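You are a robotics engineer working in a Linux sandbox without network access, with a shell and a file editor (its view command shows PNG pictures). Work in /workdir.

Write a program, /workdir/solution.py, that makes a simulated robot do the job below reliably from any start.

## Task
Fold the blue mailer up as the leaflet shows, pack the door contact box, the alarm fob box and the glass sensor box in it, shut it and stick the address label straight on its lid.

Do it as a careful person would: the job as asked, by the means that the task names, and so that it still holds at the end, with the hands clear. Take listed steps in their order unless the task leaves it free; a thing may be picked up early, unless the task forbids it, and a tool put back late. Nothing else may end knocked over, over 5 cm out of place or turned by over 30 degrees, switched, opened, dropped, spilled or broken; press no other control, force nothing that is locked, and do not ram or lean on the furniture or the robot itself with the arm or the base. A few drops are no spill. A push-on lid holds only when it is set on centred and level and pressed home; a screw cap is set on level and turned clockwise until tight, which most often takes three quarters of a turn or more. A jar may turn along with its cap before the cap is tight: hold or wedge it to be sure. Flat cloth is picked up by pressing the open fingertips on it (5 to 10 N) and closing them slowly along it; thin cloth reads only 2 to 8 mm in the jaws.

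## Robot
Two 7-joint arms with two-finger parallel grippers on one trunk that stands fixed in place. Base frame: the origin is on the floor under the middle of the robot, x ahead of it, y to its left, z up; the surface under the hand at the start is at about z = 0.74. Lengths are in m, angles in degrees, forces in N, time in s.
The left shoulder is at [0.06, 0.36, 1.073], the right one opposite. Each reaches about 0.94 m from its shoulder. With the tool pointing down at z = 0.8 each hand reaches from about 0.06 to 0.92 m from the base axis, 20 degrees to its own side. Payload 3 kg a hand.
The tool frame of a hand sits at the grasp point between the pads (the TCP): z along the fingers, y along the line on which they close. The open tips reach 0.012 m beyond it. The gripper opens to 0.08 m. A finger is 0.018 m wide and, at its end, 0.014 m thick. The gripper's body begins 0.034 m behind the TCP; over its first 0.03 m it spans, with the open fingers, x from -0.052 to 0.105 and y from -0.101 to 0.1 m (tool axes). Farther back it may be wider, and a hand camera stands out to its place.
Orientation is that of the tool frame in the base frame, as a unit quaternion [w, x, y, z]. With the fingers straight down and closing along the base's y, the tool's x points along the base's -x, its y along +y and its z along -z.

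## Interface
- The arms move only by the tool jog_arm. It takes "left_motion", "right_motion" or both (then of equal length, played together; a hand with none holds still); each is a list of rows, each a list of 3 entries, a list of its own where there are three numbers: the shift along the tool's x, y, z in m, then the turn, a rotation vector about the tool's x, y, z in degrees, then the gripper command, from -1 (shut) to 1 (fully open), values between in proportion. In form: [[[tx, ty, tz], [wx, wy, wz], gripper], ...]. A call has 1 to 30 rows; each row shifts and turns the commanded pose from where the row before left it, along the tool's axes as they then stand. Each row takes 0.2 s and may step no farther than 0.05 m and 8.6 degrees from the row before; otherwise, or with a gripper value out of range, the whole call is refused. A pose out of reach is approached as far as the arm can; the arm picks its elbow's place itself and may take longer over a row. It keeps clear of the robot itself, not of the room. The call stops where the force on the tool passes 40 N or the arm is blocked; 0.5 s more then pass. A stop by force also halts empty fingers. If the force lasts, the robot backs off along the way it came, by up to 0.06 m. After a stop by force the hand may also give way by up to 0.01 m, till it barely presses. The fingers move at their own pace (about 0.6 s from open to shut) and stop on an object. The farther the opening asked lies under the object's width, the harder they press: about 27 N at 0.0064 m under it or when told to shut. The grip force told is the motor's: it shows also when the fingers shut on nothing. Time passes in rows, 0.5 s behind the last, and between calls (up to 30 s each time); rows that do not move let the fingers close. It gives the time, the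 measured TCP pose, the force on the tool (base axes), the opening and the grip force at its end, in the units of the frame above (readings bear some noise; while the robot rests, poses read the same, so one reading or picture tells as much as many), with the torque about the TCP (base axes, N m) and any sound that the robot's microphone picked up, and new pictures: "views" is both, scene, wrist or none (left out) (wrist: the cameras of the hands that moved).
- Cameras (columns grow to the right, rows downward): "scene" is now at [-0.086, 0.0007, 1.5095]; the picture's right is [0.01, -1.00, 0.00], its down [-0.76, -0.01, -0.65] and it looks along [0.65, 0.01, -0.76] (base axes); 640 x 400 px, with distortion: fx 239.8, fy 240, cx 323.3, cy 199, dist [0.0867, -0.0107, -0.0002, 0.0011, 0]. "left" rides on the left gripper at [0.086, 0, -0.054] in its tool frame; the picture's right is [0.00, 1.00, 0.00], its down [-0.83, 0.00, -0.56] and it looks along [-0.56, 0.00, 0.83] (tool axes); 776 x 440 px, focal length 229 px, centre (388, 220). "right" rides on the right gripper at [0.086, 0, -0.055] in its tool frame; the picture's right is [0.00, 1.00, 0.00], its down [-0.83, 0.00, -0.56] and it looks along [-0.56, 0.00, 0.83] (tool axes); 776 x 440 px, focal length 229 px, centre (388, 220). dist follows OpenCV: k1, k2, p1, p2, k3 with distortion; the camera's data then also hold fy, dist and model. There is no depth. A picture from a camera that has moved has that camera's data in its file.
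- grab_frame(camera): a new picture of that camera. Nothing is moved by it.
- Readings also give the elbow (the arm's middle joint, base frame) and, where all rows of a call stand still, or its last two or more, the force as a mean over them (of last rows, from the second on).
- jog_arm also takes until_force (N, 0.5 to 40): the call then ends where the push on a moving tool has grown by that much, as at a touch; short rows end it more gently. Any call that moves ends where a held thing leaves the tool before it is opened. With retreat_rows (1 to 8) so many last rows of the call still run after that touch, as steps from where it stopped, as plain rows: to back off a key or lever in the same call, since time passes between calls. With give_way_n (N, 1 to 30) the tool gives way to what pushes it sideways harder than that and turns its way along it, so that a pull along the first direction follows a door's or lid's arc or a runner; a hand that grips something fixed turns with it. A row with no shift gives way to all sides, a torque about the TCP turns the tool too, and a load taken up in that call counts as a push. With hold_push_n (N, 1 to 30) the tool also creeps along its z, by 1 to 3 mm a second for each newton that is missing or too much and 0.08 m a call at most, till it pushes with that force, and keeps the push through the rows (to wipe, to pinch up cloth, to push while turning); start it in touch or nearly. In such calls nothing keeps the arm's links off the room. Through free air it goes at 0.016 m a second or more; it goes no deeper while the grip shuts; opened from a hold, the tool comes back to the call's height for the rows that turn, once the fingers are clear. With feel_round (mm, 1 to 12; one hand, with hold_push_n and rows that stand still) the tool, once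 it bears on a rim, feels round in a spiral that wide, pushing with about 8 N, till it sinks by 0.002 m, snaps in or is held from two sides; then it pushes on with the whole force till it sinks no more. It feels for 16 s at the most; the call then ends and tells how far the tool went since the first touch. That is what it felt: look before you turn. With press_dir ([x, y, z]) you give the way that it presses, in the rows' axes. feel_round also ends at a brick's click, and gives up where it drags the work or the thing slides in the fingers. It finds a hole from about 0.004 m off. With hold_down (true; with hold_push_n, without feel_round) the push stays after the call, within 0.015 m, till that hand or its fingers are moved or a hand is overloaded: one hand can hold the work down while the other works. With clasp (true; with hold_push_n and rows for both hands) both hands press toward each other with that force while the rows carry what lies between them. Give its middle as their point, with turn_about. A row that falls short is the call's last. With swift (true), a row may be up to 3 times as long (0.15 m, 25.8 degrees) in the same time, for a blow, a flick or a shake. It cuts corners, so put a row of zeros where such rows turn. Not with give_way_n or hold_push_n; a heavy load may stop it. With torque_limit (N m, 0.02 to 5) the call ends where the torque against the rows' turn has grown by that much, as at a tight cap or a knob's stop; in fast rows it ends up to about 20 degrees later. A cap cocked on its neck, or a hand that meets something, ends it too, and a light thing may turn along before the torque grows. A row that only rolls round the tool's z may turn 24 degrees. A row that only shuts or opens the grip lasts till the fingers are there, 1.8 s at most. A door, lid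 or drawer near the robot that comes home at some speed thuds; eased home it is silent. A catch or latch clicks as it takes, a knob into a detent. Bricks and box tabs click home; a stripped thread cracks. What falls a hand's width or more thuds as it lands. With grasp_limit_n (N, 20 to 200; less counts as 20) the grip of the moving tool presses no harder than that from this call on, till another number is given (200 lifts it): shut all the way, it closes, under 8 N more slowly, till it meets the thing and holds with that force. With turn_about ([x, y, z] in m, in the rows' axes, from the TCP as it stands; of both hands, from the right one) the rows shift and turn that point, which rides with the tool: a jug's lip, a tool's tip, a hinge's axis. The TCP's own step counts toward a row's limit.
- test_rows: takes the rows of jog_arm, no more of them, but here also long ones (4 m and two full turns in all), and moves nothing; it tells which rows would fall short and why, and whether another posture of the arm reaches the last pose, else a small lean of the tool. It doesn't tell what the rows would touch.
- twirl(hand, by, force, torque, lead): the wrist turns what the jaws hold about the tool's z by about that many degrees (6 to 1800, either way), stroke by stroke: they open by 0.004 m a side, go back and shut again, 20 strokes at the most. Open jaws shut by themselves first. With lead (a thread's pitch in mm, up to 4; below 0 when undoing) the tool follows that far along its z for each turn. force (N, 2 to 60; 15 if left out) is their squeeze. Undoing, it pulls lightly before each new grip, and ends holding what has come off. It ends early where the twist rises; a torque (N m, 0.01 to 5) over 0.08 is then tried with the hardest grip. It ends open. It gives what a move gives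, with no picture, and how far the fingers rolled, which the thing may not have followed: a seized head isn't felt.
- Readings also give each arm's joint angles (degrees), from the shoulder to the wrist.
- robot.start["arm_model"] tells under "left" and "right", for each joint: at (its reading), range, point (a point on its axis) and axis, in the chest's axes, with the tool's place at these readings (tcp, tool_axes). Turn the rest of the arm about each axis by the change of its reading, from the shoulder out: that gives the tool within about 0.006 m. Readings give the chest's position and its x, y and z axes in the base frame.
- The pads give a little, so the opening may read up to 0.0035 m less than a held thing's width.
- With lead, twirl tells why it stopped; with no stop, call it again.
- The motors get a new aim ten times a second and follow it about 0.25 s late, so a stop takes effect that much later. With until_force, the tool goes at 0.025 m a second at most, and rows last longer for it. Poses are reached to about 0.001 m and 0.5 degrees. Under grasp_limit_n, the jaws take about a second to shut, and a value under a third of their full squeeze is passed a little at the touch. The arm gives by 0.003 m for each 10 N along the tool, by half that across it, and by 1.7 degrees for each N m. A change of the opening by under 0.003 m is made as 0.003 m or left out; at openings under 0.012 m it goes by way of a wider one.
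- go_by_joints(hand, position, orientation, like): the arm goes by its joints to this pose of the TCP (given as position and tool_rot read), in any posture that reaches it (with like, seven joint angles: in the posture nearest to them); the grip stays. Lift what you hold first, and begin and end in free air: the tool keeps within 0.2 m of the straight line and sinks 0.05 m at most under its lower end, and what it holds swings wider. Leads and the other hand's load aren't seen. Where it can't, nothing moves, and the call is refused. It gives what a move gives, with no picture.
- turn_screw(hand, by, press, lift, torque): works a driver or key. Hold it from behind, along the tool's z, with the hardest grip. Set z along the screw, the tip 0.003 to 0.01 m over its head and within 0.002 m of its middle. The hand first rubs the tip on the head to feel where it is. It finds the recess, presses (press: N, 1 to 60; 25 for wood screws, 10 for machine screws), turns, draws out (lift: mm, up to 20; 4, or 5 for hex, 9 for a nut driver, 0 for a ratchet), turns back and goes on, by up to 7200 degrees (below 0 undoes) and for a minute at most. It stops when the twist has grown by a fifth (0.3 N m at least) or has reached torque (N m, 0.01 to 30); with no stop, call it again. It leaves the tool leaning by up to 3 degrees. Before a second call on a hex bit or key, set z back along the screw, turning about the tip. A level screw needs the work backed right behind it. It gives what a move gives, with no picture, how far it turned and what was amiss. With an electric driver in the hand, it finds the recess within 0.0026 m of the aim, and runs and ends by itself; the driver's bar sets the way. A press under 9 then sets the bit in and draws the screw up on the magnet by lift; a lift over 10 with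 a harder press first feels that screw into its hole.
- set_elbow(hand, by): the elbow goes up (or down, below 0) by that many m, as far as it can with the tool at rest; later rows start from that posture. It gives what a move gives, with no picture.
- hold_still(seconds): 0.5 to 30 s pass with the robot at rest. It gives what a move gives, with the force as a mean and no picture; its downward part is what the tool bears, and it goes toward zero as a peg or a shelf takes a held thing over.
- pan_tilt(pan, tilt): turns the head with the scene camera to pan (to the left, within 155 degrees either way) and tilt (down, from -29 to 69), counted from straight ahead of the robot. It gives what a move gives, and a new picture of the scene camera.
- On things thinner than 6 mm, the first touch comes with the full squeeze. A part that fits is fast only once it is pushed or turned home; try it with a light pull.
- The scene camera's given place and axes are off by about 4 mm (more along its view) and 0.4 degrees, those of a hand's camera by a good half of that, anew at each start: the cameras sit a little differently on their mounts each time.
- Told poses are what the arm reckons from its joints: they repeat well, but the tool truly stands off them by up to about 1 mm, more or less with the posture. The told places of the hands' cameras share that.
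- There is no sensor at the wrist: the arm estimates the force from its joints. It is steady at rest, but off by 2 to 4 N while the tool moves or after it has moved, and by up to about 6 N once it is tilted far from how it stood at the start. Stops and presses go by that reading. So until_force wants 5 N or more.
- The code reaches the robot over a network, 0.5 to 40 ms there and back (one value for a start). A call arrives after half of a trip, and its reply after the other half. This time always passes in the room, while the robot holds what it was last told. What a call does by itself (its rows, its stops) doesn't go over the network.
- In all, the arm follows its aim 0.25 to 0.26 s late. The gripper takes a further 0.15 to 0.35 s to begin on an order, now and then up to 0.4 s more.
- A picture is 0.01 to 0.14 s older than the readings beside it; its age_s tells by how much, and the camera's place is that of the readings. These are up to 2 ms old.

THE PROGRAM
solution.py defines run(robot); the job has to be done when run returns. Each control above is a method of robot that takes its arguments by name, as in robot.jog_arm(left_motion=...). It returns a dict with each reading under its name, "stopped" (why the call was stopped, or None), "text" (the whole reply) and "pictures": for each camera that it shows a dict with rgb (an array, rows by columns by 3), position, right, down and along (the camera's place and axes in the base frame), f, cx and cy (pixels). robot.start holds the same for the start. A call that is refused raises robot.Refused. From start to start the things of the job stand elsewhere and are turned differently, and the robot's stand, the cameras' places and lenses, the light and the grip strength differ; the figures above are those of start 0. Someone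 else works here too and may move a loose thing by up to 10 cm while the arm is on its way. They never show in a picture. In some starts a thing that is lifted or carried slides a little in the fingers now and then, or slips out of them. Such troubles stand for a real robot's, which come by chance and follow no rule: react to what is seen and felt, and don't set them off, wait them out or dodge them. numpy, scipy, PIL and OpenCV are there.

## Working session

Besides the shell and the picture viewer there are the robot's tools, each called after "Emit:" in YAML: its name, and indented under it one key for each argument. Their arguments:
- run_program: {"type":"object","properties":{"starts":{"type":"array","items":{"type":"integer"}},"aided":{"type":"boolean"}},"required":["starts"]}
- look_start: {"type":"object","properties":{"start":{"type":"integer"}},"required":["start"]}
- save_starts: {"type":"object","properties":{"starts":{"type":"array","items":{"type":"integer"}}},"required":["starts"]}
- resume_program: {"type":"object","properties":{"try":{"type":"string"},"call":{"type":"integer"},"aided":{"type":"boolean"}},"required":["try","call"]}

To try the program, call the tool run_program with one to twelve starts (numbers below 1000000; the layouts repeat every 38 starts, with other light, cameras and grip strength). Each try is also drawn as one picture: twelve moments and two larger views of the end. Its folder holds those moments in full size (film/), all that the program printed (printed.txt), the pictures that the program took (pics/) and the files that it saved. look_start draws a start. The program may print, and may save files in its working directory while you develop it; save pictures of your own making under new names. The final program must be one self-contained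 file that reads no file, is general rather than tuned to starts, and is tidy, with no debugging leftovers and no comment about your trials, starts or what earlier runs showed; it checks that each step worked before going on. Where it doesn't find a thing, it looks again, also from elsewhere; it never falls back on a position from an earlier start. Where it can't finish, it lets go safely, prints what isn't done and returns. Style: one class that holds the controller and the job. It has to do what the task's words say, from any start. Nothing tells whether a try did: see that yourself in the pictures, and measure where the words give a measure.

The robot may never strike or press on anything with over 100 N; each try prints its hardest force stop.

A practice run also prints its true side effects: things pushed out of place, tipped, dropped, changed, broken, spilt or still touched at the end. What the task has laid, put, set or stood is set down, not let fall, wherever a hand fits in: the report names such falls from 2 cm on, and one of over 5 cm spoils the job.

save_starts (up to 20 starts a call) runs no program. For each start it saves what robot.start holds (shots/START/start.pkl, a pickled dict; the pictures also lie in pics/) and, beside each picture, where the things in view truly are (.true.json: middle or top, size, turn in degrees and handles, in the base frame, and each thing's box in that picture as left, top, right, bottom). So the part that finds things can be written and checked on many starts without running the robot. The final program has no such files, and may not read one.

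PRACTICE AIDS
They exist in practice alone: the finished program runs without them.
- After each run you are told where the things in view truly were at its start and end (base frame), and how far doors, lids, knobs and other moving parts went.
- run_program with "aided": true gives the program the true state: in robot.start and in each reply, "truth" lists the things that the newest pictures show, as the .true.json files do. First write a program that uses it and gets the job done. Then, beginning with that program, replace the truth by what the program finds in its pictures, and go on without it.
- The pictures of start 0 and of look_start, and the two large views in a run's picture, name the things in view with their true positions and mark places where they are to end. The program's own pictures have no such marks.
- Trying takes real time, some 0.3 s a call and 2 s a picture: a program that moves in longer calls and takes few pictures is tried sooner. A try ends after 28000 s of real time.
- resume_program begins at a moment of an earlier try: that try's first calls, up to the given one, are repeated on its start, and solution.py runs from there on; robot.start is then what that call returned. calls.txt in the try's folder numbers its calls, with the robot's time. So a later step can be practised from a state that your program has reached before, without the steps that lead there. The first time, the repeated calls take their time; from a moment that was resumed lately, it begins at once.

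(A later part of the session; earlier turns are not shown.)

```bash
cd /workdir && cat solution.py && wc -l sol.py && python3 -c "import ast;ast.parse(open('sol.py').read())"
```

```text
import sys; sys.path.insert(0,'/workdir')
from aid import *
def job(b):
    b.trace=('tuck',)
    b.survey(); b.fold(); b.pack(); b.shut(); b.label()
run=main(job,True)
1232 sol.py
```

```bash
cd /workdir && sed -n 1,420p sol.py
```

```text
"""Folds a roll-end mailer, packs three boxes into it, shuts it and labels it.

Lengths are in mm, angles in degrees. Moves are written in the frame of the thing that is worked on:
the origin on the table under its middle, X to the right, Y away from the robot, Z up. The steps on
the mailer can be mirrored: the "near" hand is the one on the +X side, the "far" hand the other one.
A pose is (x, y, yaw) in the base frame; at a yaw of SQUARE a thing faces the robot.
"""
import contextlib
import itertools
import re

import cv2
import numpy as np
from scipy.spatial.transform import Rotation

HANDS = ("left", "right")
TABLE = 740.0
SQUARE = -90.0
SHOULDERS = {"left": (60, 360, 1073), "right": (60, -360, 1073)}
POSTURE = [20, -10, 0, 135, 15, 50, -85]
POSTURE_FLIPPED = [-80, 30, 70, 150, -130, 40, 20]
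TRIES = 4
TCP, TIP = (0, 0, 0), (0, 0, 12)

# name: (width, length, height, tint, X in the mailer), in the order of packing
GOODS = {"door contact box": (36, 85, 18, "white", 49),
         "alarm fob box": (44, 70, 17, "black", -45),
         "glass sensor box": (42, 75, 18, "brown", 4)}
TRAY, TRAY_FLOOR = (150, 250, 12), 4
LABEL, LABEL_HEIGHT = (60, 90), 75
FEEDER, FEEDER_Y = (120, 118), 38
LID_HEIGHT = 71.5
SHUT = {"lid": 90, "flap": 90}

# A room is the table that card and hands sweep, as (X from, X to, Y from, Y to) with the depth needed
# behind the mailer's middle, then the place that suits the arms best and how far off it will do.
LID_ROOM = [(-285, 252, -70, 105), (-240, 205, 105, 265)], 330, (470, -10), (45, 110)
LEFT_ROOM = [(-285, 252, -125, 105)], 170, (470, -10), (45, 110)
BOX_ROOM = [(-100, 370, -125, 75), (-100, 275, 75, 280)], 220, (465, 80), (30, 70)


# ---------------------------------------------------------------------- geometry

def vec(*values):
    return np.array(values, float)


def turn(axis, angle):
    return cv2.Rodrigues(vec(*axis) * np.radians(angle))[0]


def rx(angle):
    return turn((1, 0, 0), angle)


def ry(angle):
    return turn((0, 1, 0), angle)


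def rz(angle):
    return turn((0, 0, 1), angle)


def cos(angle):
    return np.cos(np.radians(angle))


def sin(angle):
    return np.sin(np.radians(angle))


def sweep(start, end, step):
    """The values after start up to end, at most step apart."""
    return np.linspace(start, end, int(np.ceil(abs(end - start) / step)) + 1)[1:]


def placed(pose, points):
    """Points of a thing's frame in the base frame."""
    return np.asarray(points, float) @ rz(pose[2]).T + (pose[0], pose[1], TABLE)


def local(pose, points):
    return (np.asarray(points, float) - (pose[0], pose[1], TABLE)) @ rz(pose[2])


def rectangle(width, length, z=0.0, y=0.0):
    return vec((1, -1, 0), (1, 1, 0), (-1, 1, 0), (-1, -1, 0)) * (width / 2, length / 2, 0) + (0, y, z)


def cuboid(width, length, bottom, top):
    low, high = rectangle(width, length, bottom), rectangle(width, length, top)
    return [high] + [vec(low[i - 1], low[i], high[i], high[i - 1]) for i in range(4)]


def distance_to(points, pose, size):
    """How far the nearest point lies outside a rectangle on the table; below 0 inside it."""
    beyond = np.abs(local(pose, points)[..., :2]) - vec(*size[:2]) / 2
    return (np.linalg.norm(np.maximum(beyond, 0), axis=-1) + np.minimum(beyond.max(-1), 0)).min(-1)


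# Fingers down. ACROSS closes along X with the camera in front; ALONG closes along Y with the camera
# at +X, ALONG_FAR with the camera at -X.
ACROSS = vec((0, -1, 0), (-1, 0, 0), (0, 0, -1))
ALONG, ALONG_FAR = rz(90) @ ACROSS, rz(-90) @ ACROSS


def mirrored(outline):
    return [(-x, y) for x, y in outline[::-1]]


def blank_panels():
    """name: (parent, point on the crease, axis of the crease, outline), all on the flat blank."""
    def whole(half):
        return half + mirrored(half)

    panels = {
        "base": (None, None, None, whole([(93.2, -59), (93.2, 59)])),
        "front": ("base", (0, -59), (-1, 0), whole([(4, -119), (9, -123), (11, -129), (90, -129), (90, -59)])),
        "back": ("base", (0, 59), (1, 0), whole([(90, 59), (90, 130)])),
        "lid": ("back", (0, 130), (1, 0), whole([(82.5, 130), (82.5, 244.6)])),
        "flap": ("lid", (0, 244.6), (1, 0), whole([(77.5, 244.6), (77.5, 292), (75, 301), (68, 308), (58, 310.5)])),
    }
    ear = [(90, 62), (141, 62.5), (145, 66), (145, 112), (120, 126), (90, 128)]
    wing = [(82, 134), (95, 136), (108, 142), (120, 151), (132, 164), (144.5, 182), (144.5, 217), (82, 239)]
    for side, sign in (("+", 1), ("-", -1)):
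        for name, parent, x, outline in (
                ("outer", "base", 93.2, [(93.2, -60), (164.3, -60), (164.3, 60), (93.2, 60)]),
                ("top", "outer" + side, 164.3, [(164.3, -56), (171.1, -56), (171.1, 56), (164.3, 56)]),
                ("inner", "top" + side, 171.1, [(171.1, -56), (241, -53), (241, 53), (171.1, 56)]),
                ("front ear", "front", 89.9, [(x, -y) for x, y in ear[::-1]]),
                ("back ear", "back", 89.9, ear),
                ("wing", "lid", 82, wing)):
            panels[name + side] = (parent, (sign * x, 0), (0, -sign), outline if sign > 0 else mirrored(outline))
    return panels


PANELS = blank_panels()
CREASES = list(PANELS)[1:]


def folded(angles, name):
    """Rotation and shift that carry a point of a panel from the flat blank to the folded mailer."""
    parent, point, axis, _ = PANELS[name]
    if parent is None:
        return np.eye(3), np.zeros(3)
    rot, shift = folded(angles, parent)
    hinge, pivot = turn((*axis, 0), angles.get(name, 0)), vec(*point, 1.5)
    return rot @ hinge, rot @ (pivot - hinge @ pivot) + shift


def on_panel(angles, name, x, y, z=0):
    """Where a point of the flat blank goes; z = 0 is the outside of the card, z = 3 its inside."""
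    rot, shift = folded(angles, name)
    return rot @ vec(x, y, z) + shift


def mailer_faces(angles):
    faces = []
    for name, (_, _, _, outline) in PANELS.items():
        rot, shift = folded(angles, name)
        outside = vec(*outline) @ rot.T[:2] + shift
        faces += [outside + 3 * rot[:, 2], outside[::-1]]
    return faces


# ---------------------------------------------------------------------- pictures
# A shape is a list of faces, each counter-clockwise as seen from outside. A view is a dict with the
# camera's data, the picture (1 is the grey of the table) and the mask of what the robot hides in it.

def ramp(value, low, high):
    return np.clip((value - low) / (high - low), 0, 1)


def tinted(view, tint):
    """How much each pixel looks like a tint, from 0 to 1; print on it is filled in."""
    if tint not in view:
        r, g, b = np.moveaxis(view["colour"], 2, 0)
        warmth = (g - b) / (g + 0.1)
        if tint == "blue":
            like = ramp((b - r) / (b + r + 0.1), 0.08, 0.3)
        elif tint == "yellow":
            like = ramp(warmth, 0.45, 0.6)
        elif tint == "white":
            like = ramp(np.minimum(r, b), 0.6, 1.0) * ramp(warmth, 0.5, 0.3)
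        elif tint == "black":
            like = ramp(view["colour"].max(2), 0.65, 0.4) * ramp(b - r, 0.14, 0.07)
        else:
            like = ramp(warmth, 0.08, 0.18) * ramp(warmth, 0.55, 0.38) * ramp(r, 0.4, 0.55)
            like = cv2.morphologyEx(like, cv2.MORPH_OPEN, np.ones((3, 3)))
        size = 1 if tint == "blue" else 7
        view[tint] = cv2.morphologyEx(like, cv2.MORPH_CLOSE, np.ones((size, size))).astype(np.float32)
    return view[tint]


def project(view, points):
    seen = (points - view["position"]) @ view["axes"].T
    return seen[..., :2] / np.maximum(seen[..., 2:], 15) * view["f"] + view["centre"]


def corrected(view, error):
    """The view with its camera shifted and turned by its mount's error."""
    return {**view, "position": view["position"] + error[:3] @ view["axes"], "axes": turn(error[3:], 1) @ view["axes"]}


def sample(image, pixels, outside=0):
    return cv2.remap(image, pixels.astype(np.float32), None, cv2.INTER_LINEAR, borderValue=outside)


def cover(view, polygons):
    mask = np.zeros_like(view["hidden"])
    for polygon in polygons:
        cv2.fillPoly(mask, [np.int32(np.round(polygon * 8))], 1, shift=3)
    return mask


def silhouette(view, faces):
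    """Points on the outline of a shape in a view, as weights of its corners, and the outward normals there."""
    polygons = [project(view, face) for face in faces]
    corners = np.concatenate(polygons)
    unit, weights, normals, first = np.eye(len(corners)), [], [], 0
    for polygon in polygons:
        if cv2.contourArea(polygon.astype(np.float32), True) < 0:
            for i, (dx, dy) in enumerate(np.roll(polygon, -1, 0) - polygon):
                count = min(int(np.hypot(dx, dy) / 5), 40)
                shares = (np.arange(count)[:, None] + 0.5) / max(count, 1)
                weights.append((1 - shares) * unit[first + i] + shares * unit[first + (i + 1) % len(polygon)])
                normals += [vec(-dy, dx) / np.hypot(dx, dy)] * count
        first += len(polygon)
    if not normals:
        return unit[:0], np.zeros((0, 2))
    weights, normals = np.concatenate(weights), np.array(normals)
    across = project(view, weights @ np.concatenate(faces))[:, None] + normals[:, None] * vec(-3, 2, 5)[:, None]
    inside, *outside = sample(cover(view, polygons), across).T
    keep = (inside > 0.5) & (sum(outside) < 0.1) & (sample(view["hidden"], across, 1).max(1) < 0.1)
    return weights[keep], normals[keep]


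def edges(image, pixels, normals, reach):
    """Where the tint ends along each normal, and whether it clearly does."""
    steps = np.arange(-reach - 3, reach + 4.0)
    profile = sample(image, pixels[:, None] + normals[:, None] * steps[:, None])
    drop = np.stack([profile[:, i:i + 3].mean(1) - profile[:, i + 4:i + 7].mean(1) for i in range(2 * reach + 1)], 1)
    best = np.argmax(drop - 0.2 * np.abs(steps[3:-3]) / reach, 1)
    window = np.take_along_axis(profile, best[:, None] + np.arange(7), 1)
    fall = np.maximum(-np.diff(window), 0) + 1e-6
    offset = steps[3 + best] + fall @ np.arange(-2.5, 3) / fall.sum(1)
    return pixels + normals * offset[:, None], drop[np.arange(len(best)), best] > 0.45


def fit(views, tint, shape, guess, spread, camera=lambda view, values: view):
    """Fits the outline of shape(values) to the pictures. Gives the values and the share of the outline found."""
    values, weight = vec(*guess), 1 / np.square(vec(*spread, 0.5))
    for reach in (12, 8, 6, 4, 3, 3):
        faces, matches, tried = shape(values), [], 0
        for view in views:
            weights, normals = silhouette(camera(view, values), faces)
            tried += len(normals)
            if len(normals):
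                pixels = project(camera(view, values), weights @ np.concatenate(faces))
                targets, clear = edges(tinted(view, tint), pixels, normals, reach)
                matches.append((view, weights[clear], normals[clear], targets[clear]))
        if tried < 15:
            return values, 0.0

        def misses(trial):
            corners = np.concatenate(shape(trial))
            return np.concatenate([np.sum((project(camera(view, trial), weights @ corners) - targets) * normals, 1)
                                   for view, weights, normals, targets in matches])

        miss = misses(values)
        slopes = [(misses(values + change) - miss) / 0.05 for change in 0.05 * np.eye(len(values))]
        slopes = np.stack(slopes + [np.ones_like(miss)], 1)  # the last one is the blur that widens every outline
        step = np.zeros(len(weight))
        for _ in range(6):
            trusted = slopes.T * 0.5 / (1 + np.square((miss + slopes @ step) / (reach / 4)))
            step = np.linalg.solve(trusted @ slopes + np.diag(weight), weight * vec(*(guess - values), 0) - trusted @ miss)
        values += step[:-1]
    return values, np.sum(np.abs(miss + slopes @ step) < 1.5) / tried


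def search(views, tint, faces, guess, reach, turns, cell):
    """The pose within reach and turns of a guess at which the tint lies inside a shape's outline and not outside it."""
    count, yaws = int(reach / cell), np.arange(-turns, turns + 1, 5.0)
    score = np.zeros((len(yaws), 2 * count + 1, 2 * count + 1), np.float32)
    for view in views:
        wide = {**view, "f": view["f"] * 0.7, "hidden": np.zeros_like(view["hidden"])}
        shape = [placed(guess, face) for face in faces]
        weights, normals = silhouette(wide, shape)
        points = weights @ np.concatenate(shape)
        low = np.flatnonzero(points[:, 2] < TABLE + 110)
        if len(low) == 0:
            continue
        low = low[::len(low) // 120 + 1]
        points, normals = points[low], normals[low]
        slope = np.stack([project(wide, points + axis) - project(wide, points) for axis in np.eye(3)[:2]], 1)
        outward = np.einsum("nij,nj->ni", slope, normals)
        outward *= 2 * cell / np.linalg.norm(outward, axis=1, keepdims=True)
        middles, heights = points[:, :2] - guess[:2], np.round(points[:, 2] / cell) * cell
        border = int(np.linalg.norm(middles, axis=1).max() / cell) + 4
        line = np.arange(-count - border, count + border + 1) * cell
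        x, y = np.meshgrid(guess[0] + line, guess[1] + line, indexing="ij")
        evidence = (2 * tinted(view, tint) - 1) * (1 - view["hidden"])
        layers = {z: sample(evidence, project(view, np.stack([x, y, np.full_like(x, z)], -1))) for z in set(heights)}
        for total, yaw in zip(score, yaws):
            for sign in (1, -1):
                cells = np.round((middles - sign * outward) @ rz(yaw)[:2, :2].T / cell).astype(int) + border
                for (i, j), z in zip(cells, heights):
                    total += sign * layers[z][i:i + 2 * count + 1, j:j + 2 * count + 1]
    k, i, j = np.unravel_index(np.argmax(score), score.shape)
    return guess + vec((i - count) * cell, (j - count) * cell, yaws[k])


def locate(views, tint, faces, guess, reach, turns, cell):
    """The pose of a rigid thing, or None if the pictures do not show it."""
    rough = search(views, tint, faces, guess, reach, turns, cell)
    pose, found = fit(views, tint, lambda values: [placed(values, face) for face in faces], rough, (20, 20, 10))
    return pose if found > 0.55 else None


def overlap(views, faces):
    """How many more blue pixels than others a shape covers."""
    return sum(np.vdot(cover(view, [project(view, face) for face in faces]),
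                       (2 * tinted(view, "blue") - 1) * (1 - view["hidden"])) for view in views)


def table_edge(views, pose):
    """How near to the robot the table reaches in front of a pose: beyond it there is neither grey nor blue."""
    x, y = np.meshgrid(np.arange(pose[0], 200, -4), pose[1] + np.arange(-250, 251, 10), indexing="ij")
    seen = table = 0
    for view in views:
        pixels = project(view, np.stack([x, y, np.full_like(x, TABLE)], -1))
        r, _, b = np.moveaxis(sample(view["colour"], pixels), 2, 0)
        visible = sample(view["hidden"], pixels, 1) < 0.5
        seen, table = seen + visible.sum(1), table + (visible & (b > 0.5) & (r < 1.15 * b)).sum(1)
    return x[np.argmax(np.append(table[:-1] <= 0.5 * seen[:-1], True)), 0]


def hand_parts(gap):
    """The corners of the fingers and the body of a hand, then of its camera and wrist, in the tool frame."""
    finger = [(-1, 13), (15, 13), (28, -36), (-1, -36)]
    blocks = [((-56, 30), (-103, 103), (-100, -33)), ((30, 120), (-25, 25), (-100, -45)), ((-55, 55), (-55, 55), (-300, -100))]
    return ([vec(*[(x, sign * (gap / 2 + y), z) for x in (-11, 11) for y, z in finger]) for sign in (1, -1)]
            + [vec(*itertools.product(*block)) for block in blocks])


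class Trouble(Exception):
    """A step did not work."""


class Packer:
    def __init__(self, robot):
        self.robot = robot
        self.now = dict(robot.start)
        self.aim = {hand: self.pose(hand) for hand in HANDS}
        self.gap = {hand: self.now[hand + "_width"] * 1000 for hand in HANDS}
        self.mount_error = {hand: np.zeros(6) for hand in HANDS}
        self.colour_cast = {}
        self.clicks = 0
        self.side = 1
        self.frame = self.mailer = vec(500, 0, SQUARE)
        self.angles, self.locked = {}, {}
        self.pinning, self.way_out = None, []
        self.holding, self.taken_at = None, None
        self.tray = self.feeder = self.free_span = None
        self.views = []

    # ------------------------------------------------------------------ controller

    def call(self, control, **arguments):
        try:
            reply = getattr(self.robot, control)(**arguments)
        except self.robot.Refused as refusal:
            self.aim = {hand: self.pose(hand) for hand in HANDS}
            raise Trouble(str(refusal)) from refusal
        self.now.update(reply)
        self.clicks += sum(line.count("click") for line in reply["text"].splitlines() if line.startswith("heard"))
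        return reply

    def pose(self, hand):
        w, x, y, z = self.now[hand + "_tool_rot"]
        return vec(*self.now[hand + "_position"]) * 1000, Rotation.from_quat([x, y, z, w]).as_matrix()

    @property
    def near(self):
        return "right" if self.side > 0 else "left"

    @property
    def far(self):
        return "left" if self.side > 0 else "right"

    @property
    def free_hands(self):
        return [hand for hand in HANDS if hand not in (self.holding, self.pinning and self.pinning[0])]

    @property
    def axes(self):
        return rz(self.frame[2]) * (self.side, 1, 1)

    def at(self, point, rot, gap=None, part=TIP):
        """The waypoint that puts a part of the hand (tool frame) on a point."""
        rot = self.axes @ rot
        return placed(self.frame, vec(*point) * (self.side, 1, 1)) - rot @ vec(*part), rot * (1, self.side, 1), gap

    def on(self, angles, panel, point, rot, gap, part=TIP):
        """Like at, with the point and the orientation given for the flat blank and carried along with a panel."""
        return self.at(on_panel(angles, panel, *point), folded(angles, panel)[0] @ rot, gap, part)

    def by(self, hand, *shift, gap=None):
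        return self.aim[hand][0] + self.axes @ vec(*shift), self.aim[hand][1], gap

    def where(self, hand, part=TIP):
        position, rot = self.pose(hand)
        return local(self.frame, position + rot @ (vec(*part) * (1, self.side, 1))) * (self.side, 1, 1)

    def force(self, hand):
        return self.axes.T @ vec(*self.now[hand + "_contact_force"])

    def width(self, hand):
        return self.now[hand + "_width"] * 1000
```

```bash
cd /workdir && sed -n 420,840p sol.py
```

```text
    def path(self, ways, step):
        """Row-sized steps through the waypoints of one or both hands, slowing down before each waypoint."""
        last = {hand: (*self.aim[hand], self.gap[hand]) for hand in ways}
        steps, heading = {hand: [] for hand in ways}, []
        for index in range(max(map(len, ways.values()))):
            legs, fast, slow = {}, 1.0, 1.0
            for hand, way in ways.items():
                (p0, r0, g0), (p1, r1, g1) = last[hand], way[min(index, len(way) - 1)]
                twist = Rotation.from_matrix(r0.T @ r1).as_rotvec(degrees=True)
                last[hand] = (p1, r1, g0 if g1 is None else g1)
                legs[hand] = (p0, r0, g0, twist)
                length, angle = np.linalg.norm(p1 - p0), np.linalg.norm(twist)
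                fast, slow = max(fast, length / step, angle / 8), max(slow, length / 5, angle / 4)
            rest = [0.0]
            while rest[-1] < 1 - 1e-6:
                rest.append(rest[-1] + min(1 / fast, max(1 / slow, 0.7 * rest[-1])))
            heading += [index] * (len(rest) - 1)
            for hand, (p0, r0, g0, twist) in legs.items():
                p1, _, g1 = last[hand]
                for share in 1 - vec(*rest[-2::-1]) / rest[-1]:
                    steps[hand].append((p0 + (p1 - p0) * share, r0 @ turn(twist, share), g0 + (g1 - g0) * share))
        return steps, heading

    def rows(self, hand, steps):
        """The rows of jog_arm for these steps; the hand's aim becomes the last of them."""
        rows = []
        for position, rot, gap in steps:
            p0, r0 = self.aim[hand]
            rows.append([(r0.T @ (position - p0) / 1000).tolist(),
                         Rotation.from_matrix(r0.T @ rot).as_rotvec(degrees=True).tolist(),
                         float(np.clip(gap / 40 - 1, -1, 1))])
            self.aim[hand], self.gap[hand] = (position, rot), gap
        return rows

    def move(self, near=None, far=None, step=40.0, **options):
        """Moves through waypoints (position, rotation, gap). True if until_force ended the move."""
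        ways = {hand: way if isinstance(way, list) else [way]
                for hand, way in ((self.near, near), (self.far, far)) if way is not None}
        steps, heading = self.path(ways, step)
        for first in range(0, len(heading), 30):
            motions = {hand + "_motion": self.rows(hand, steps[hand][first:first + 30]) for hand in ways}
            reply = self.call("jog_arm", **motions, **options)
            stopped = reply["stopped"] or ""
            if stopped or "out of reach" in reply["text"]:
                self.aim.update({hand: self.pose(hand) for hand in ways})
                if "as much as was asked" in stopped:
                    return True
                if "left the tool" not in stopped:
                    raise Trouble(stopped or "a pose is out of reach")
                index = heading[first + int(re.search(r"row (\d+)", stopped)[1]) - 1]
                rest = [ways[hand][min(index, len(ways[hand]) - 1):] if hand in ways else None
                        for hand in (self.near, self.far)]
                return self.move(*rest, step, **options)
        return False

    def go(self, hand, way, **options):
        return self.move(**{"near" if hand == self.near else "far": way}, **options)

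    def feel(self, hand, way):
        """Goes slowly along a way that should be free."""
        if self.go(hand, way, step=5, until_force=10):
            raise Trouble("a finger has met something")

    def push(self, hand, newton, direction, shifts, **options):
        """Keeps a push along a direction while the hand makes these shifts."""
        position, rot = self.aim[hand]
        steps = [(position + self.axes @ shift, rot, self.gap[hand]) for shift in np.cumsum(shifts, axis=0)]
        direction = rot.T @ self.axes @ vec(*direction)
        reply = self.call("jog_arm", **{hand + "_motion": self.rows(hand, steps)}, hold_push_n=newton,
                          press_dir=(direction / np.linalg.norm(direction)).tolist(), **options)
        self.aim[hand] = self.pose(hand)
        if reply["stopped"]:
            raise Trouble(reply["stopped"])

    def leave(self, hand, *shift):
        """Backs off into free air, where the measured pose is the commanded one again."""
        self.go(hand, self.by(hand, *shift))
        self.aim[hand] = self.pose(hand)

    def withdraw(self, hand, length):
        position, rot = self.aim[hand]
        self.go(hand, (position - length * rot[:, 2], rot, None))

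    def grip(self, hand, gap, **options):
        self.go(hand, [self.by(hand, 0, 0, 0, gap=gap)] * 3, **options)

    def wait(self, seconds):
        self.call("hold_still", seconds=seconds)

    def swing_arm(self, hand, waypoint, posture):
        """Goes through free air by the joints, to end in the posture nearest to the given one."""
        position, rot = waypoint[:2]
        self.call("go_by_joints", hand=hand, position=(position / 1000).tolist(), like=posture,
                  orientation=np.roll(Rotation.from_matrix(rot).as_quat(), 1).tolist())
        self.aim[hand] = self.pose(hand)

    def stretch(self, hand, waypoint):
        """How far the wrist is from the shoulder at a waypoint."""
        return np.linalg.norm(waypoint[0] - 210 * waypoint[1][:, 2] - SHOULDERS[hand])

    def park(self, *hands):
        """Lifts hands to where each looks at the mailer from its own side, and puts their arms in order."""
        ways = {}
        for hand in hands:
            sign = 1 if hand == "right" else -1
            rot = rz(self.mailer[2]) @ ry(25 * sign) @ rz(90 * sign) @ ACROSS
            position = placed(self.mailer, (155 * sign, 0, 310))
            position[0] = max(position[0], 430)
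            if np.linalg.norm(position - self.aim[hand][0]) > 30:
                rise = max(0, TABLE + 200 - self.aim[hand][0][2])
                ways[hand] = [self.by(hand, 0, 0, rise), (position, rot, 0 if hand == self.holding else 80)]
        if ways:
            with contextlib.suppress(Trouble):
                self.move(ways.get(self.near), ways.get(self.far))
        for hand, (_, goal) in ways.items():
            joints = self.now[hand + "_joint angles"]
            if abs(joints[2]) > 25 or abs(joints[4]) > 75 or np.linalg.norm(self.aim[hand][0] - goal[0]) > 5:
                self.swing_arm(hand, goal, POSTURE)

    def pin(self, name, newton, points, rot, gap, part=TIP):
        """The far hand comes down through the points and keeps pressing on the mailer under the last one."""
        if self.pinning == (self.far, name):
            self.bear(newton)
            return
        self.unpin()
        way, before = [self.at(point, rot, gap, part) for point in points], self.mailer
        self.move(far=way[:-1] + [self.at((*points[-1][:2], max(points[-1][2], 85)), rot, gap, part)])
        self.feel(self.far, way[-1])
        self.pinning, self.way_out = (self.far, name), way[-2::-1]
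        self.move(far=self.by(self.far, 0, 0, -6), step=1.5)
        self.bear(newton)
        if self.aim[self.near][0][2] > TABLE + 280 and not self.holding:
            self.look()
        if np.any(np.abs(self.mailer - before) > (7, 7, 4)):
            raise Trouble("the mailer has moved")

    def bear(self, newton):
        """Sets the force of the pinning hand. A leaning hand gives most along its fingers, so it creeps half that way."""
        fingers = self.axes.T @ self.aim[self.far][1][:, 2]
        self.push(self.far, newton, fingers + (0, 0, -1), np.zeros((6, 3)), hold_down=True)

    def unpin(self):
        if self.pinning:
            (hand, _), self.pinning = self.pinning, None
            self.leave(hand, 0, 0, 28)
            self.go(hand, self.way_out)
            self.park(hand)

    def back_off(self):
        """Lets go of the mailer and takes the hands out of the way; a box or the label stays in the hand."""
        for hand in HANDS:
            if self.pinning is None or hand != self.pinning[0]:
                self.aim[hand] = self.pose(hand)
                if self.aim[hand][0][2] < TABLE + 280:
                    with contextlib.suppress(Trouble):
                        if hand != self.holding:
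                            self.grip(hand, min(self.width(hand) + 12, 80), grasp_limit_n=200)
                        self.withdraw(hand, 70)
                    self.aim[hand] = self.pose(hand)
                self.park(hand)
        self.unpin()

    # ------------------------------------------------------------------ looking

    def view(self, hand):
        picture = self.call("grab_frame", camera=hand)["pictures"][hand]
        rgb = picture["rgb"].astype(np.float32)
        view = corrected({"hand": hand, "hidden": np.zeros(rgb.shape[:2], np.float32),
                          "position": vec(*picture["position"]) * 1000, "f": picture["f"],
                          "axes": vec(picture["right"], picture["down"], picture["along"]),
                          "centre": vec(picture["cx"], picture["cy"]) - 0.5}, self.mount_error[hand])
        parts = []
        for other in HANDS:
            position, rot = self.pose(other)
            parts += [position + part @ rot.T for part in hand_parts(self.width(other))[:3 if other == hand else 5]]
        parts = [project(view, part) for part in parts if (part.mean(0) - view["position"]) @ view["axes"][2] > 0]
        view["hidden"] = cover(view, [cv2.convexHull(part.astype(np.float32)) for part in parts])
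        # Most of what is grey is the table: it shows the brightness and, in a camera's first picture, its colour cast.
        balanced = rgb / self.colour_cast.get(hand, 1)
        grey = (balanced.min(2) > 0.75 * balanced.max(2)) & (rgb.max(2) > 70) & (view["hidden"] == 0)
        table = np.median(rgb[grey] if grey.any() else rgb[:, 0], 0)
        self.colour_cast.setdefault(hand, table)
        view["colour"] = rgb / table
        return view

    def survey(self):
        """Finds the flat blank, the tray and the label feeder. The blank also shows how the cameras sit on the hands."""
        blank, views = mailer_faces({}), []
        for x, y in ((500, 0), (440, 100), (560, -100)):
            self.frame = vec(x, y, SQUARE)
            self.move(self.at((170, 0, 310), ACROSS, 80), self.at((-170, 0, 310), ACROSS, 80))
            views = [self.view(hand) for hand in HANDS]
            pose = locate(views, "blue", blank, self.frame, 260, 70, 6)
            if pose is not None:
                break
        else:
            raise Trouble("the mailer is not in sight")
        self.mailer = pose
        self.park(*HANDS)
        both = views + [self.view(hand) for hand in HANDS]
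        values, found = fit(both, "blue", lambda values: [placed(values, face) for face in blank],
                            [*pose] + [0] * 12, [10, 10, 5] + [2.5, 2.5, 3, 0.25, 0.25, 0.25] * 2,
                            lambda view, values: corrected(view, values[3:].reshape(2, 6)[HANDS.index(view["hand"])]))
        if found < 0.7:
            raise Trouble("the mailer has moved")
        self.mount_error = {hand: self.mount_error[hand] + error for hand, error in zip(HANDS, values[3:].reshape(2, 6))}
        self.frame = self.mailer = values[:3]
        self.free_span = table_edge(both[2:], self.mailer), placed(self.mailer, np.concatenate(blank))[:, 0].max()
        self.tray = self.find("left", "the tray", "yellow", [rectangle(*TRAY)], vec(530, 400, SQUARE), 250, 90, 5, views[:1])
        label = self.find("right", "the label", "white", [rectangle(*LABEL, LABEL_HEIGHT)], vec(530, -360, SQUARE),
                          220, 60, 3, views[1:])
        self.feeder = vec(*placed(label, (0, FEEDER_Y, 0))[:2], label[2])
        self.park(*HANDS)

    def find(self, hand, name, tint, faces, guess, reach, turns, cell, views=()):
        """The pose of a thing near a guess. If the views do not show it, the hand looks from several places."""
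        pose = locate(views, tint, faces, guess, reach, turns, cell) if views else None
        for shift in ((0, 0), (-90, 60), (-90, -60), (60, 0)):
            if pose is None:
                self.go(hand, (placed((*guess[:2], 0), (*shift, 310)), rz(SQUARE) @ ACROSS, 80))
                pose = locate([self.view(hand)], tint, faces, guess, reach, turns, cell)
        if pose is None:
            raise Trouble(name + " is not in sight")
        return pose

    def look(self, expected=None):
        """Finds the mailer and the angles of its creases, of which some are expected to have changed."""
        expected = {self.named(name): angle for name, angle in (expected or {}).items()}

        def shape(pose, angles):
            return [placed(pose, face) for face in mailer_faces({**angles, **self.locked})]

        def refined(pose, angles):
            values, found = fit(views, "blue", lambda values: shape(values[:3], dict(zip(angles, values[3:]))),
                                [*pose, *angles.values()], [15, 15, 8] + [4] * len(angles))
            return values[:3], dict(zip(angles, values[3:])), found

        def explained(angles, unsure):
            pose = search(views, "blue", mailer_faces({**angles, **self.locked}), self.mailer, reach, 25, 5)
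            pose, angles, found = refined(pose, angles)
            scanned = dict(angles)
            for name in unsure:
                scores = {angle: overlap(views, shape(pose, {**scanned, name: angle})) - 4 * abs(angle - scanned[name])
                          for angle in scanned[name] + np.arange(-120, 121, 8) if -70 < angle < 130}
                scanned[name] = max(scores, key=scores.get)
            if scanned != angles:
                pose, angles, found = refined(pose, scanned)
            return overlap(views, shape(pose, angles)), pose, angles, found

        for reach, unsure in ((130, expected), (260, [name for name in CREASES if name not in self.locked])):
            self.park(*self.free_hands)
            if expected.get("lid", 0) > 45:  # a lid that is ajar only shows from low at the side
                self.move(*[self.by(hand, 0, 0, -140) if hand in self.free_hands else None for hand in (self.near, self.far)])
            views = [self.view(hand) for hand in self.free_hands]
            self.park(*self.free_hands)
            known = {**dict.fromkeys(unsure, 0.0), **self.angles}
            score, pose, angles, found = explained({**known, **expected}, unsure)
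            if expected:
                unchanged = explained(known, unsure)
                if unchanged[0] > score + 150:
                    score, pose, angles, found = unchanged
            if found > 0.65:
                self.frame = self.mailer = pose
                self.angles, self.views = angles, views
                return found
            self.unpin()
        raise Trouble("the mailer is not in sight")

    def named(self, name):
        """In the steps, + marks the creases on the near hand's side."""
        return name if self.side > 0 else name.translate(str.maketrans("+-", "-+"))

    def angle(self, name):
        return {**self.angles, **self.locked}.get(self.named(name), 0.0)

    # ------------------------------------------------------------------ folding

    def achieve(self, goal, done, act, expected=None):
        """Acts and looks at the mailer until a goal is reached."""
        for _ in range(TRIES):
            if done():
                return
            try:
                act()
            except Trouble as trouble:
                print(f"Could not {goal} at this try: {trouble}")
                self.back_off()
            self.look(expected)
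        if not done():
            raise Trouble("could not " + goal)

    def crease(self, act, least, expected, room=None):
        """Folds until the first of the expected creases stays at an angle of at least that much."""
        name = next(iter(expected))

        def prepared():
            if room:
                self.make_room(*room)
            act()

        self.achieve("fold the crease " + self.named(name), lambda: self.angle(name) >= least, prepared, expected)

    def make_room(self, areas, depth, best, leeway):
        """Sees to it that the mailer faces the robot, well on the table and clear of the other things."""
        swept = [(x, y, 0) for x0, x1, y0, y1 in areas for x in np.linspace(x0, x1, 24) for y in np.linspace(y0, y1, 8)]
        first = self.free_span[0] + 75
        last = max(self.free_span[1] - depth, first)

        def clearance(pose):
            points = placed(pose, swept)
            return min(distance_to(points, self.tray, TRAY), distance_to(points, self.feeder, FEEDER), 14)

        def merit(pose):
            return clearance(pose) - np.sum(np.square((pose[:2] - best) / leeway))

        goal = max((vec(x, y, SQUARE) for x in np.linspace(first, last, 30) for y in range(-250, 251, 5)), key=merit)

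        def in_place():
            return (clearance(self.mailer) > clearance(goal) - 9 and first - 12 < self.mailer[0] < last + 12
                    and np.all(np.abs(self.mailer - goal) < (*leeway, 7)))

        self.achieve("make room", in_place, lambda: self.carry(goal))

    def carry(self, goal):
        """Takes the mailer by its front wall to another place, with the hand that it goes toward."""
        self.unpin()
        side, start = self.side, self.mailer
        self.side = 1 if goal[1] < start[1] else -1
        try:
            wall = on_panel({"front": self.angle("front")}, "front", 40, -59 - 54, 1.5)
            self.move([self.at(wall + above, ALONG, 40, TCP) for above in ((60, -15, 170), (0, 0, 45))])
            self.feel(self.near, self.at(wall, ALONG, 40, TCP))
            self.grip(self.near, 0)
            if not 1 < self.width(self.near) < 6:
                raise Trouble("the front wall is not between the fingers")
            way = []
            for share in np.linspace(0, 1, 9):
                self.frame = start + (goal - start) * np.minimum(vec(2, 2, 1) * share, 1)
                way.append(self.at(wall + (0, 0, 2), ALONG, 0, TCP))
            self.move(way + [self.at(wall, ALONG, 0, TCP)], step=12)
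            self.mailer = goal
            self.grip(self.near, 40)
            self.move([self.at(wall + above, ALONG, 40, TCP) for above in ((0, 0, 60), (60, -15, 170))])
            self.park(*HANDS)
        finally:
            self.side = side

    def fold(self):
        def ease(side):
            self.side = side
            return min(self.stretch(self.near, self.at((55, -95, 42), rx(32) @ ACROSS)) - 400,
                       805 - self.stretch(self.far, self.at((-45, 18, 3), rx(-35) @ ACROSS))) - 40 * tried.count(side)

        def from_easier_side():
            self.side = max((1, -1), key=ease)
            tried.append(self.side)
            self.raise_front()

        tried = []
        self.crease(from_easier_side, 72, {"front": 86, "front ear+": -10, "front ear-": -10})
        self.side = -1
        self.crease(self.raise_back, 65, {"back": 82, "lid": -18, "wing+": -4, "wing-": -4, "back ear+": -15, "back ear-": -15},
                    LID_ROOM)
        for self.side, room, wall in ((-1, LEFT_ROOM, 72), (1, BOX_ROOM, 88)):
            self.crease(lambda: self.fold_ear("back"), 78, {"back ear+": 88, "back": wall}, room)
            self.crease(lambda: self.fold_ear("front"), 78, {"front ear+": 88, "front": wall}, room)
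            self.crease(lambda: self.upright("front"), 76, {"front": 84})
            self.crease(lambda: self.upright("back"), 76, {"back": 84})
            finished = {"outer+": 90, "top+": 80, "inner+": 100, "front ear+": 90, "back ear+": 90, "front": 88, "back": 88}
            self.crease(self.roll_side, 82, finished, room)
            self.locked.update({self.named(name): angle for name, angle in finished.items()})
            self.angles = {name: angle for name, angle in self.angles.items() if name not in self.locked}

    def peel(self, edge, inward, rot, radius, start=(20, 0, 130)):
        """Lifts a flat panel by the friction of a finger's back on its edge."""
        hand, edge, inward = self.near, vec(*edge, 0), vec(*inward, 0)
        toe = (0, 14 * np.sign(rot[:, 1] @ inward), 12)
        self.move([self.at(edge - 5 * inward + above, rot, 0, toe) for above in (start, (0, 0, 40), (0, 0, 4))])
        self.move(self.by(hand, 0, 0, -9), step=0.5, until_force=5)
        if not self.move([self.by(hand, *(length * inward + (0, 0, 0.5))) for length in (1, 14)], step=1, until_force=6):
            raise Trouble("the finger has missed the edge of the card")
        arc = [1.5 * (inward * sin(a) + (0, 0, cos(a))) for a in np.arange(0, 52, np.degrees(1.5 / radius))]
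        self.push(hand, 11, inward, [vec(0, 0, 0)] * 5 + arc[:25])
        self.push(hand, 9, inward, arc[25:])

    def raise_front(self):
        x = 55

        def behind(angle):
            reach = np.interp(angle, [50, 135], [56, 48])
            lean = np.interp(angle, [15, 50, 130, 160], [20, 32, 32, 25])
            return self.at(on_panel({"front": angle}, "front", x, -59 - reach), rx(lean) @ ACROSS, 0, (-9, 0, 12))

        self.pin("base", 25, [(-130, 30, 170), (-45, 18, 100), (-45, 18, 14)], rx(-35) @ ACROSS, 0)
        if self.angle("front") < 14:
            self.peel((x, -129), (0, 1), ALONG, 70, (80, 0, 90))
            self.leave(self.near, 0, -35, 0)
        else:
            self.move(self.at((x + 40, -160, 130), ACROSS, 0))
        self.move([self.at((x, -160, 50), rx(20) @ ACROSS), self.at((x, -145, 14), rx(20) @ ACROSS, 0, (-9, 0, 12))]
                  + [behind(a) for a in sweep(10, 140, 4)])
        self.move([behind(a) for a in sweep(140, 156, 4)], step=2)
        self.wait(3)
        self.move([behind(a) for a in sweep(156, 70, 6)] + [self.at((x + 40, -130, 110), ACROSS)])
        self.unpin()

    def wing_grip(self, back, lid, wing, gap=0):
        """The near hand on its wing, the fingers slanting 20 degrees toward the back wall."""
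        return self.on({"back": back, "lid": lid, "wing+": wing}, "wing+", (132, 211, 1.5), rz(20) @ ry(90) @ ACROSS, gap, TCP)

    def swing(self, *stations):
        """Leads the wing through these angles of back wall, lid and wing."""
        self.move([self.wing_grip(*angles) for start, end in zip(stations, stations[1:])
                   for angles in np.linspace(start, end, 2 + int(np.abs(vec(*end) - start).max() / 3))[1:]])

    def take_wing(self):
        """Pinches the wing, which is first lifted if the lid lies flat. Gives the angles that it is held at."""
        back, lid = self.angle("back"), self.angle("lid")
        if back + lid > 22:
            held = back, lid, np.interp(back + lid, [22, 55], [50, 0])
```

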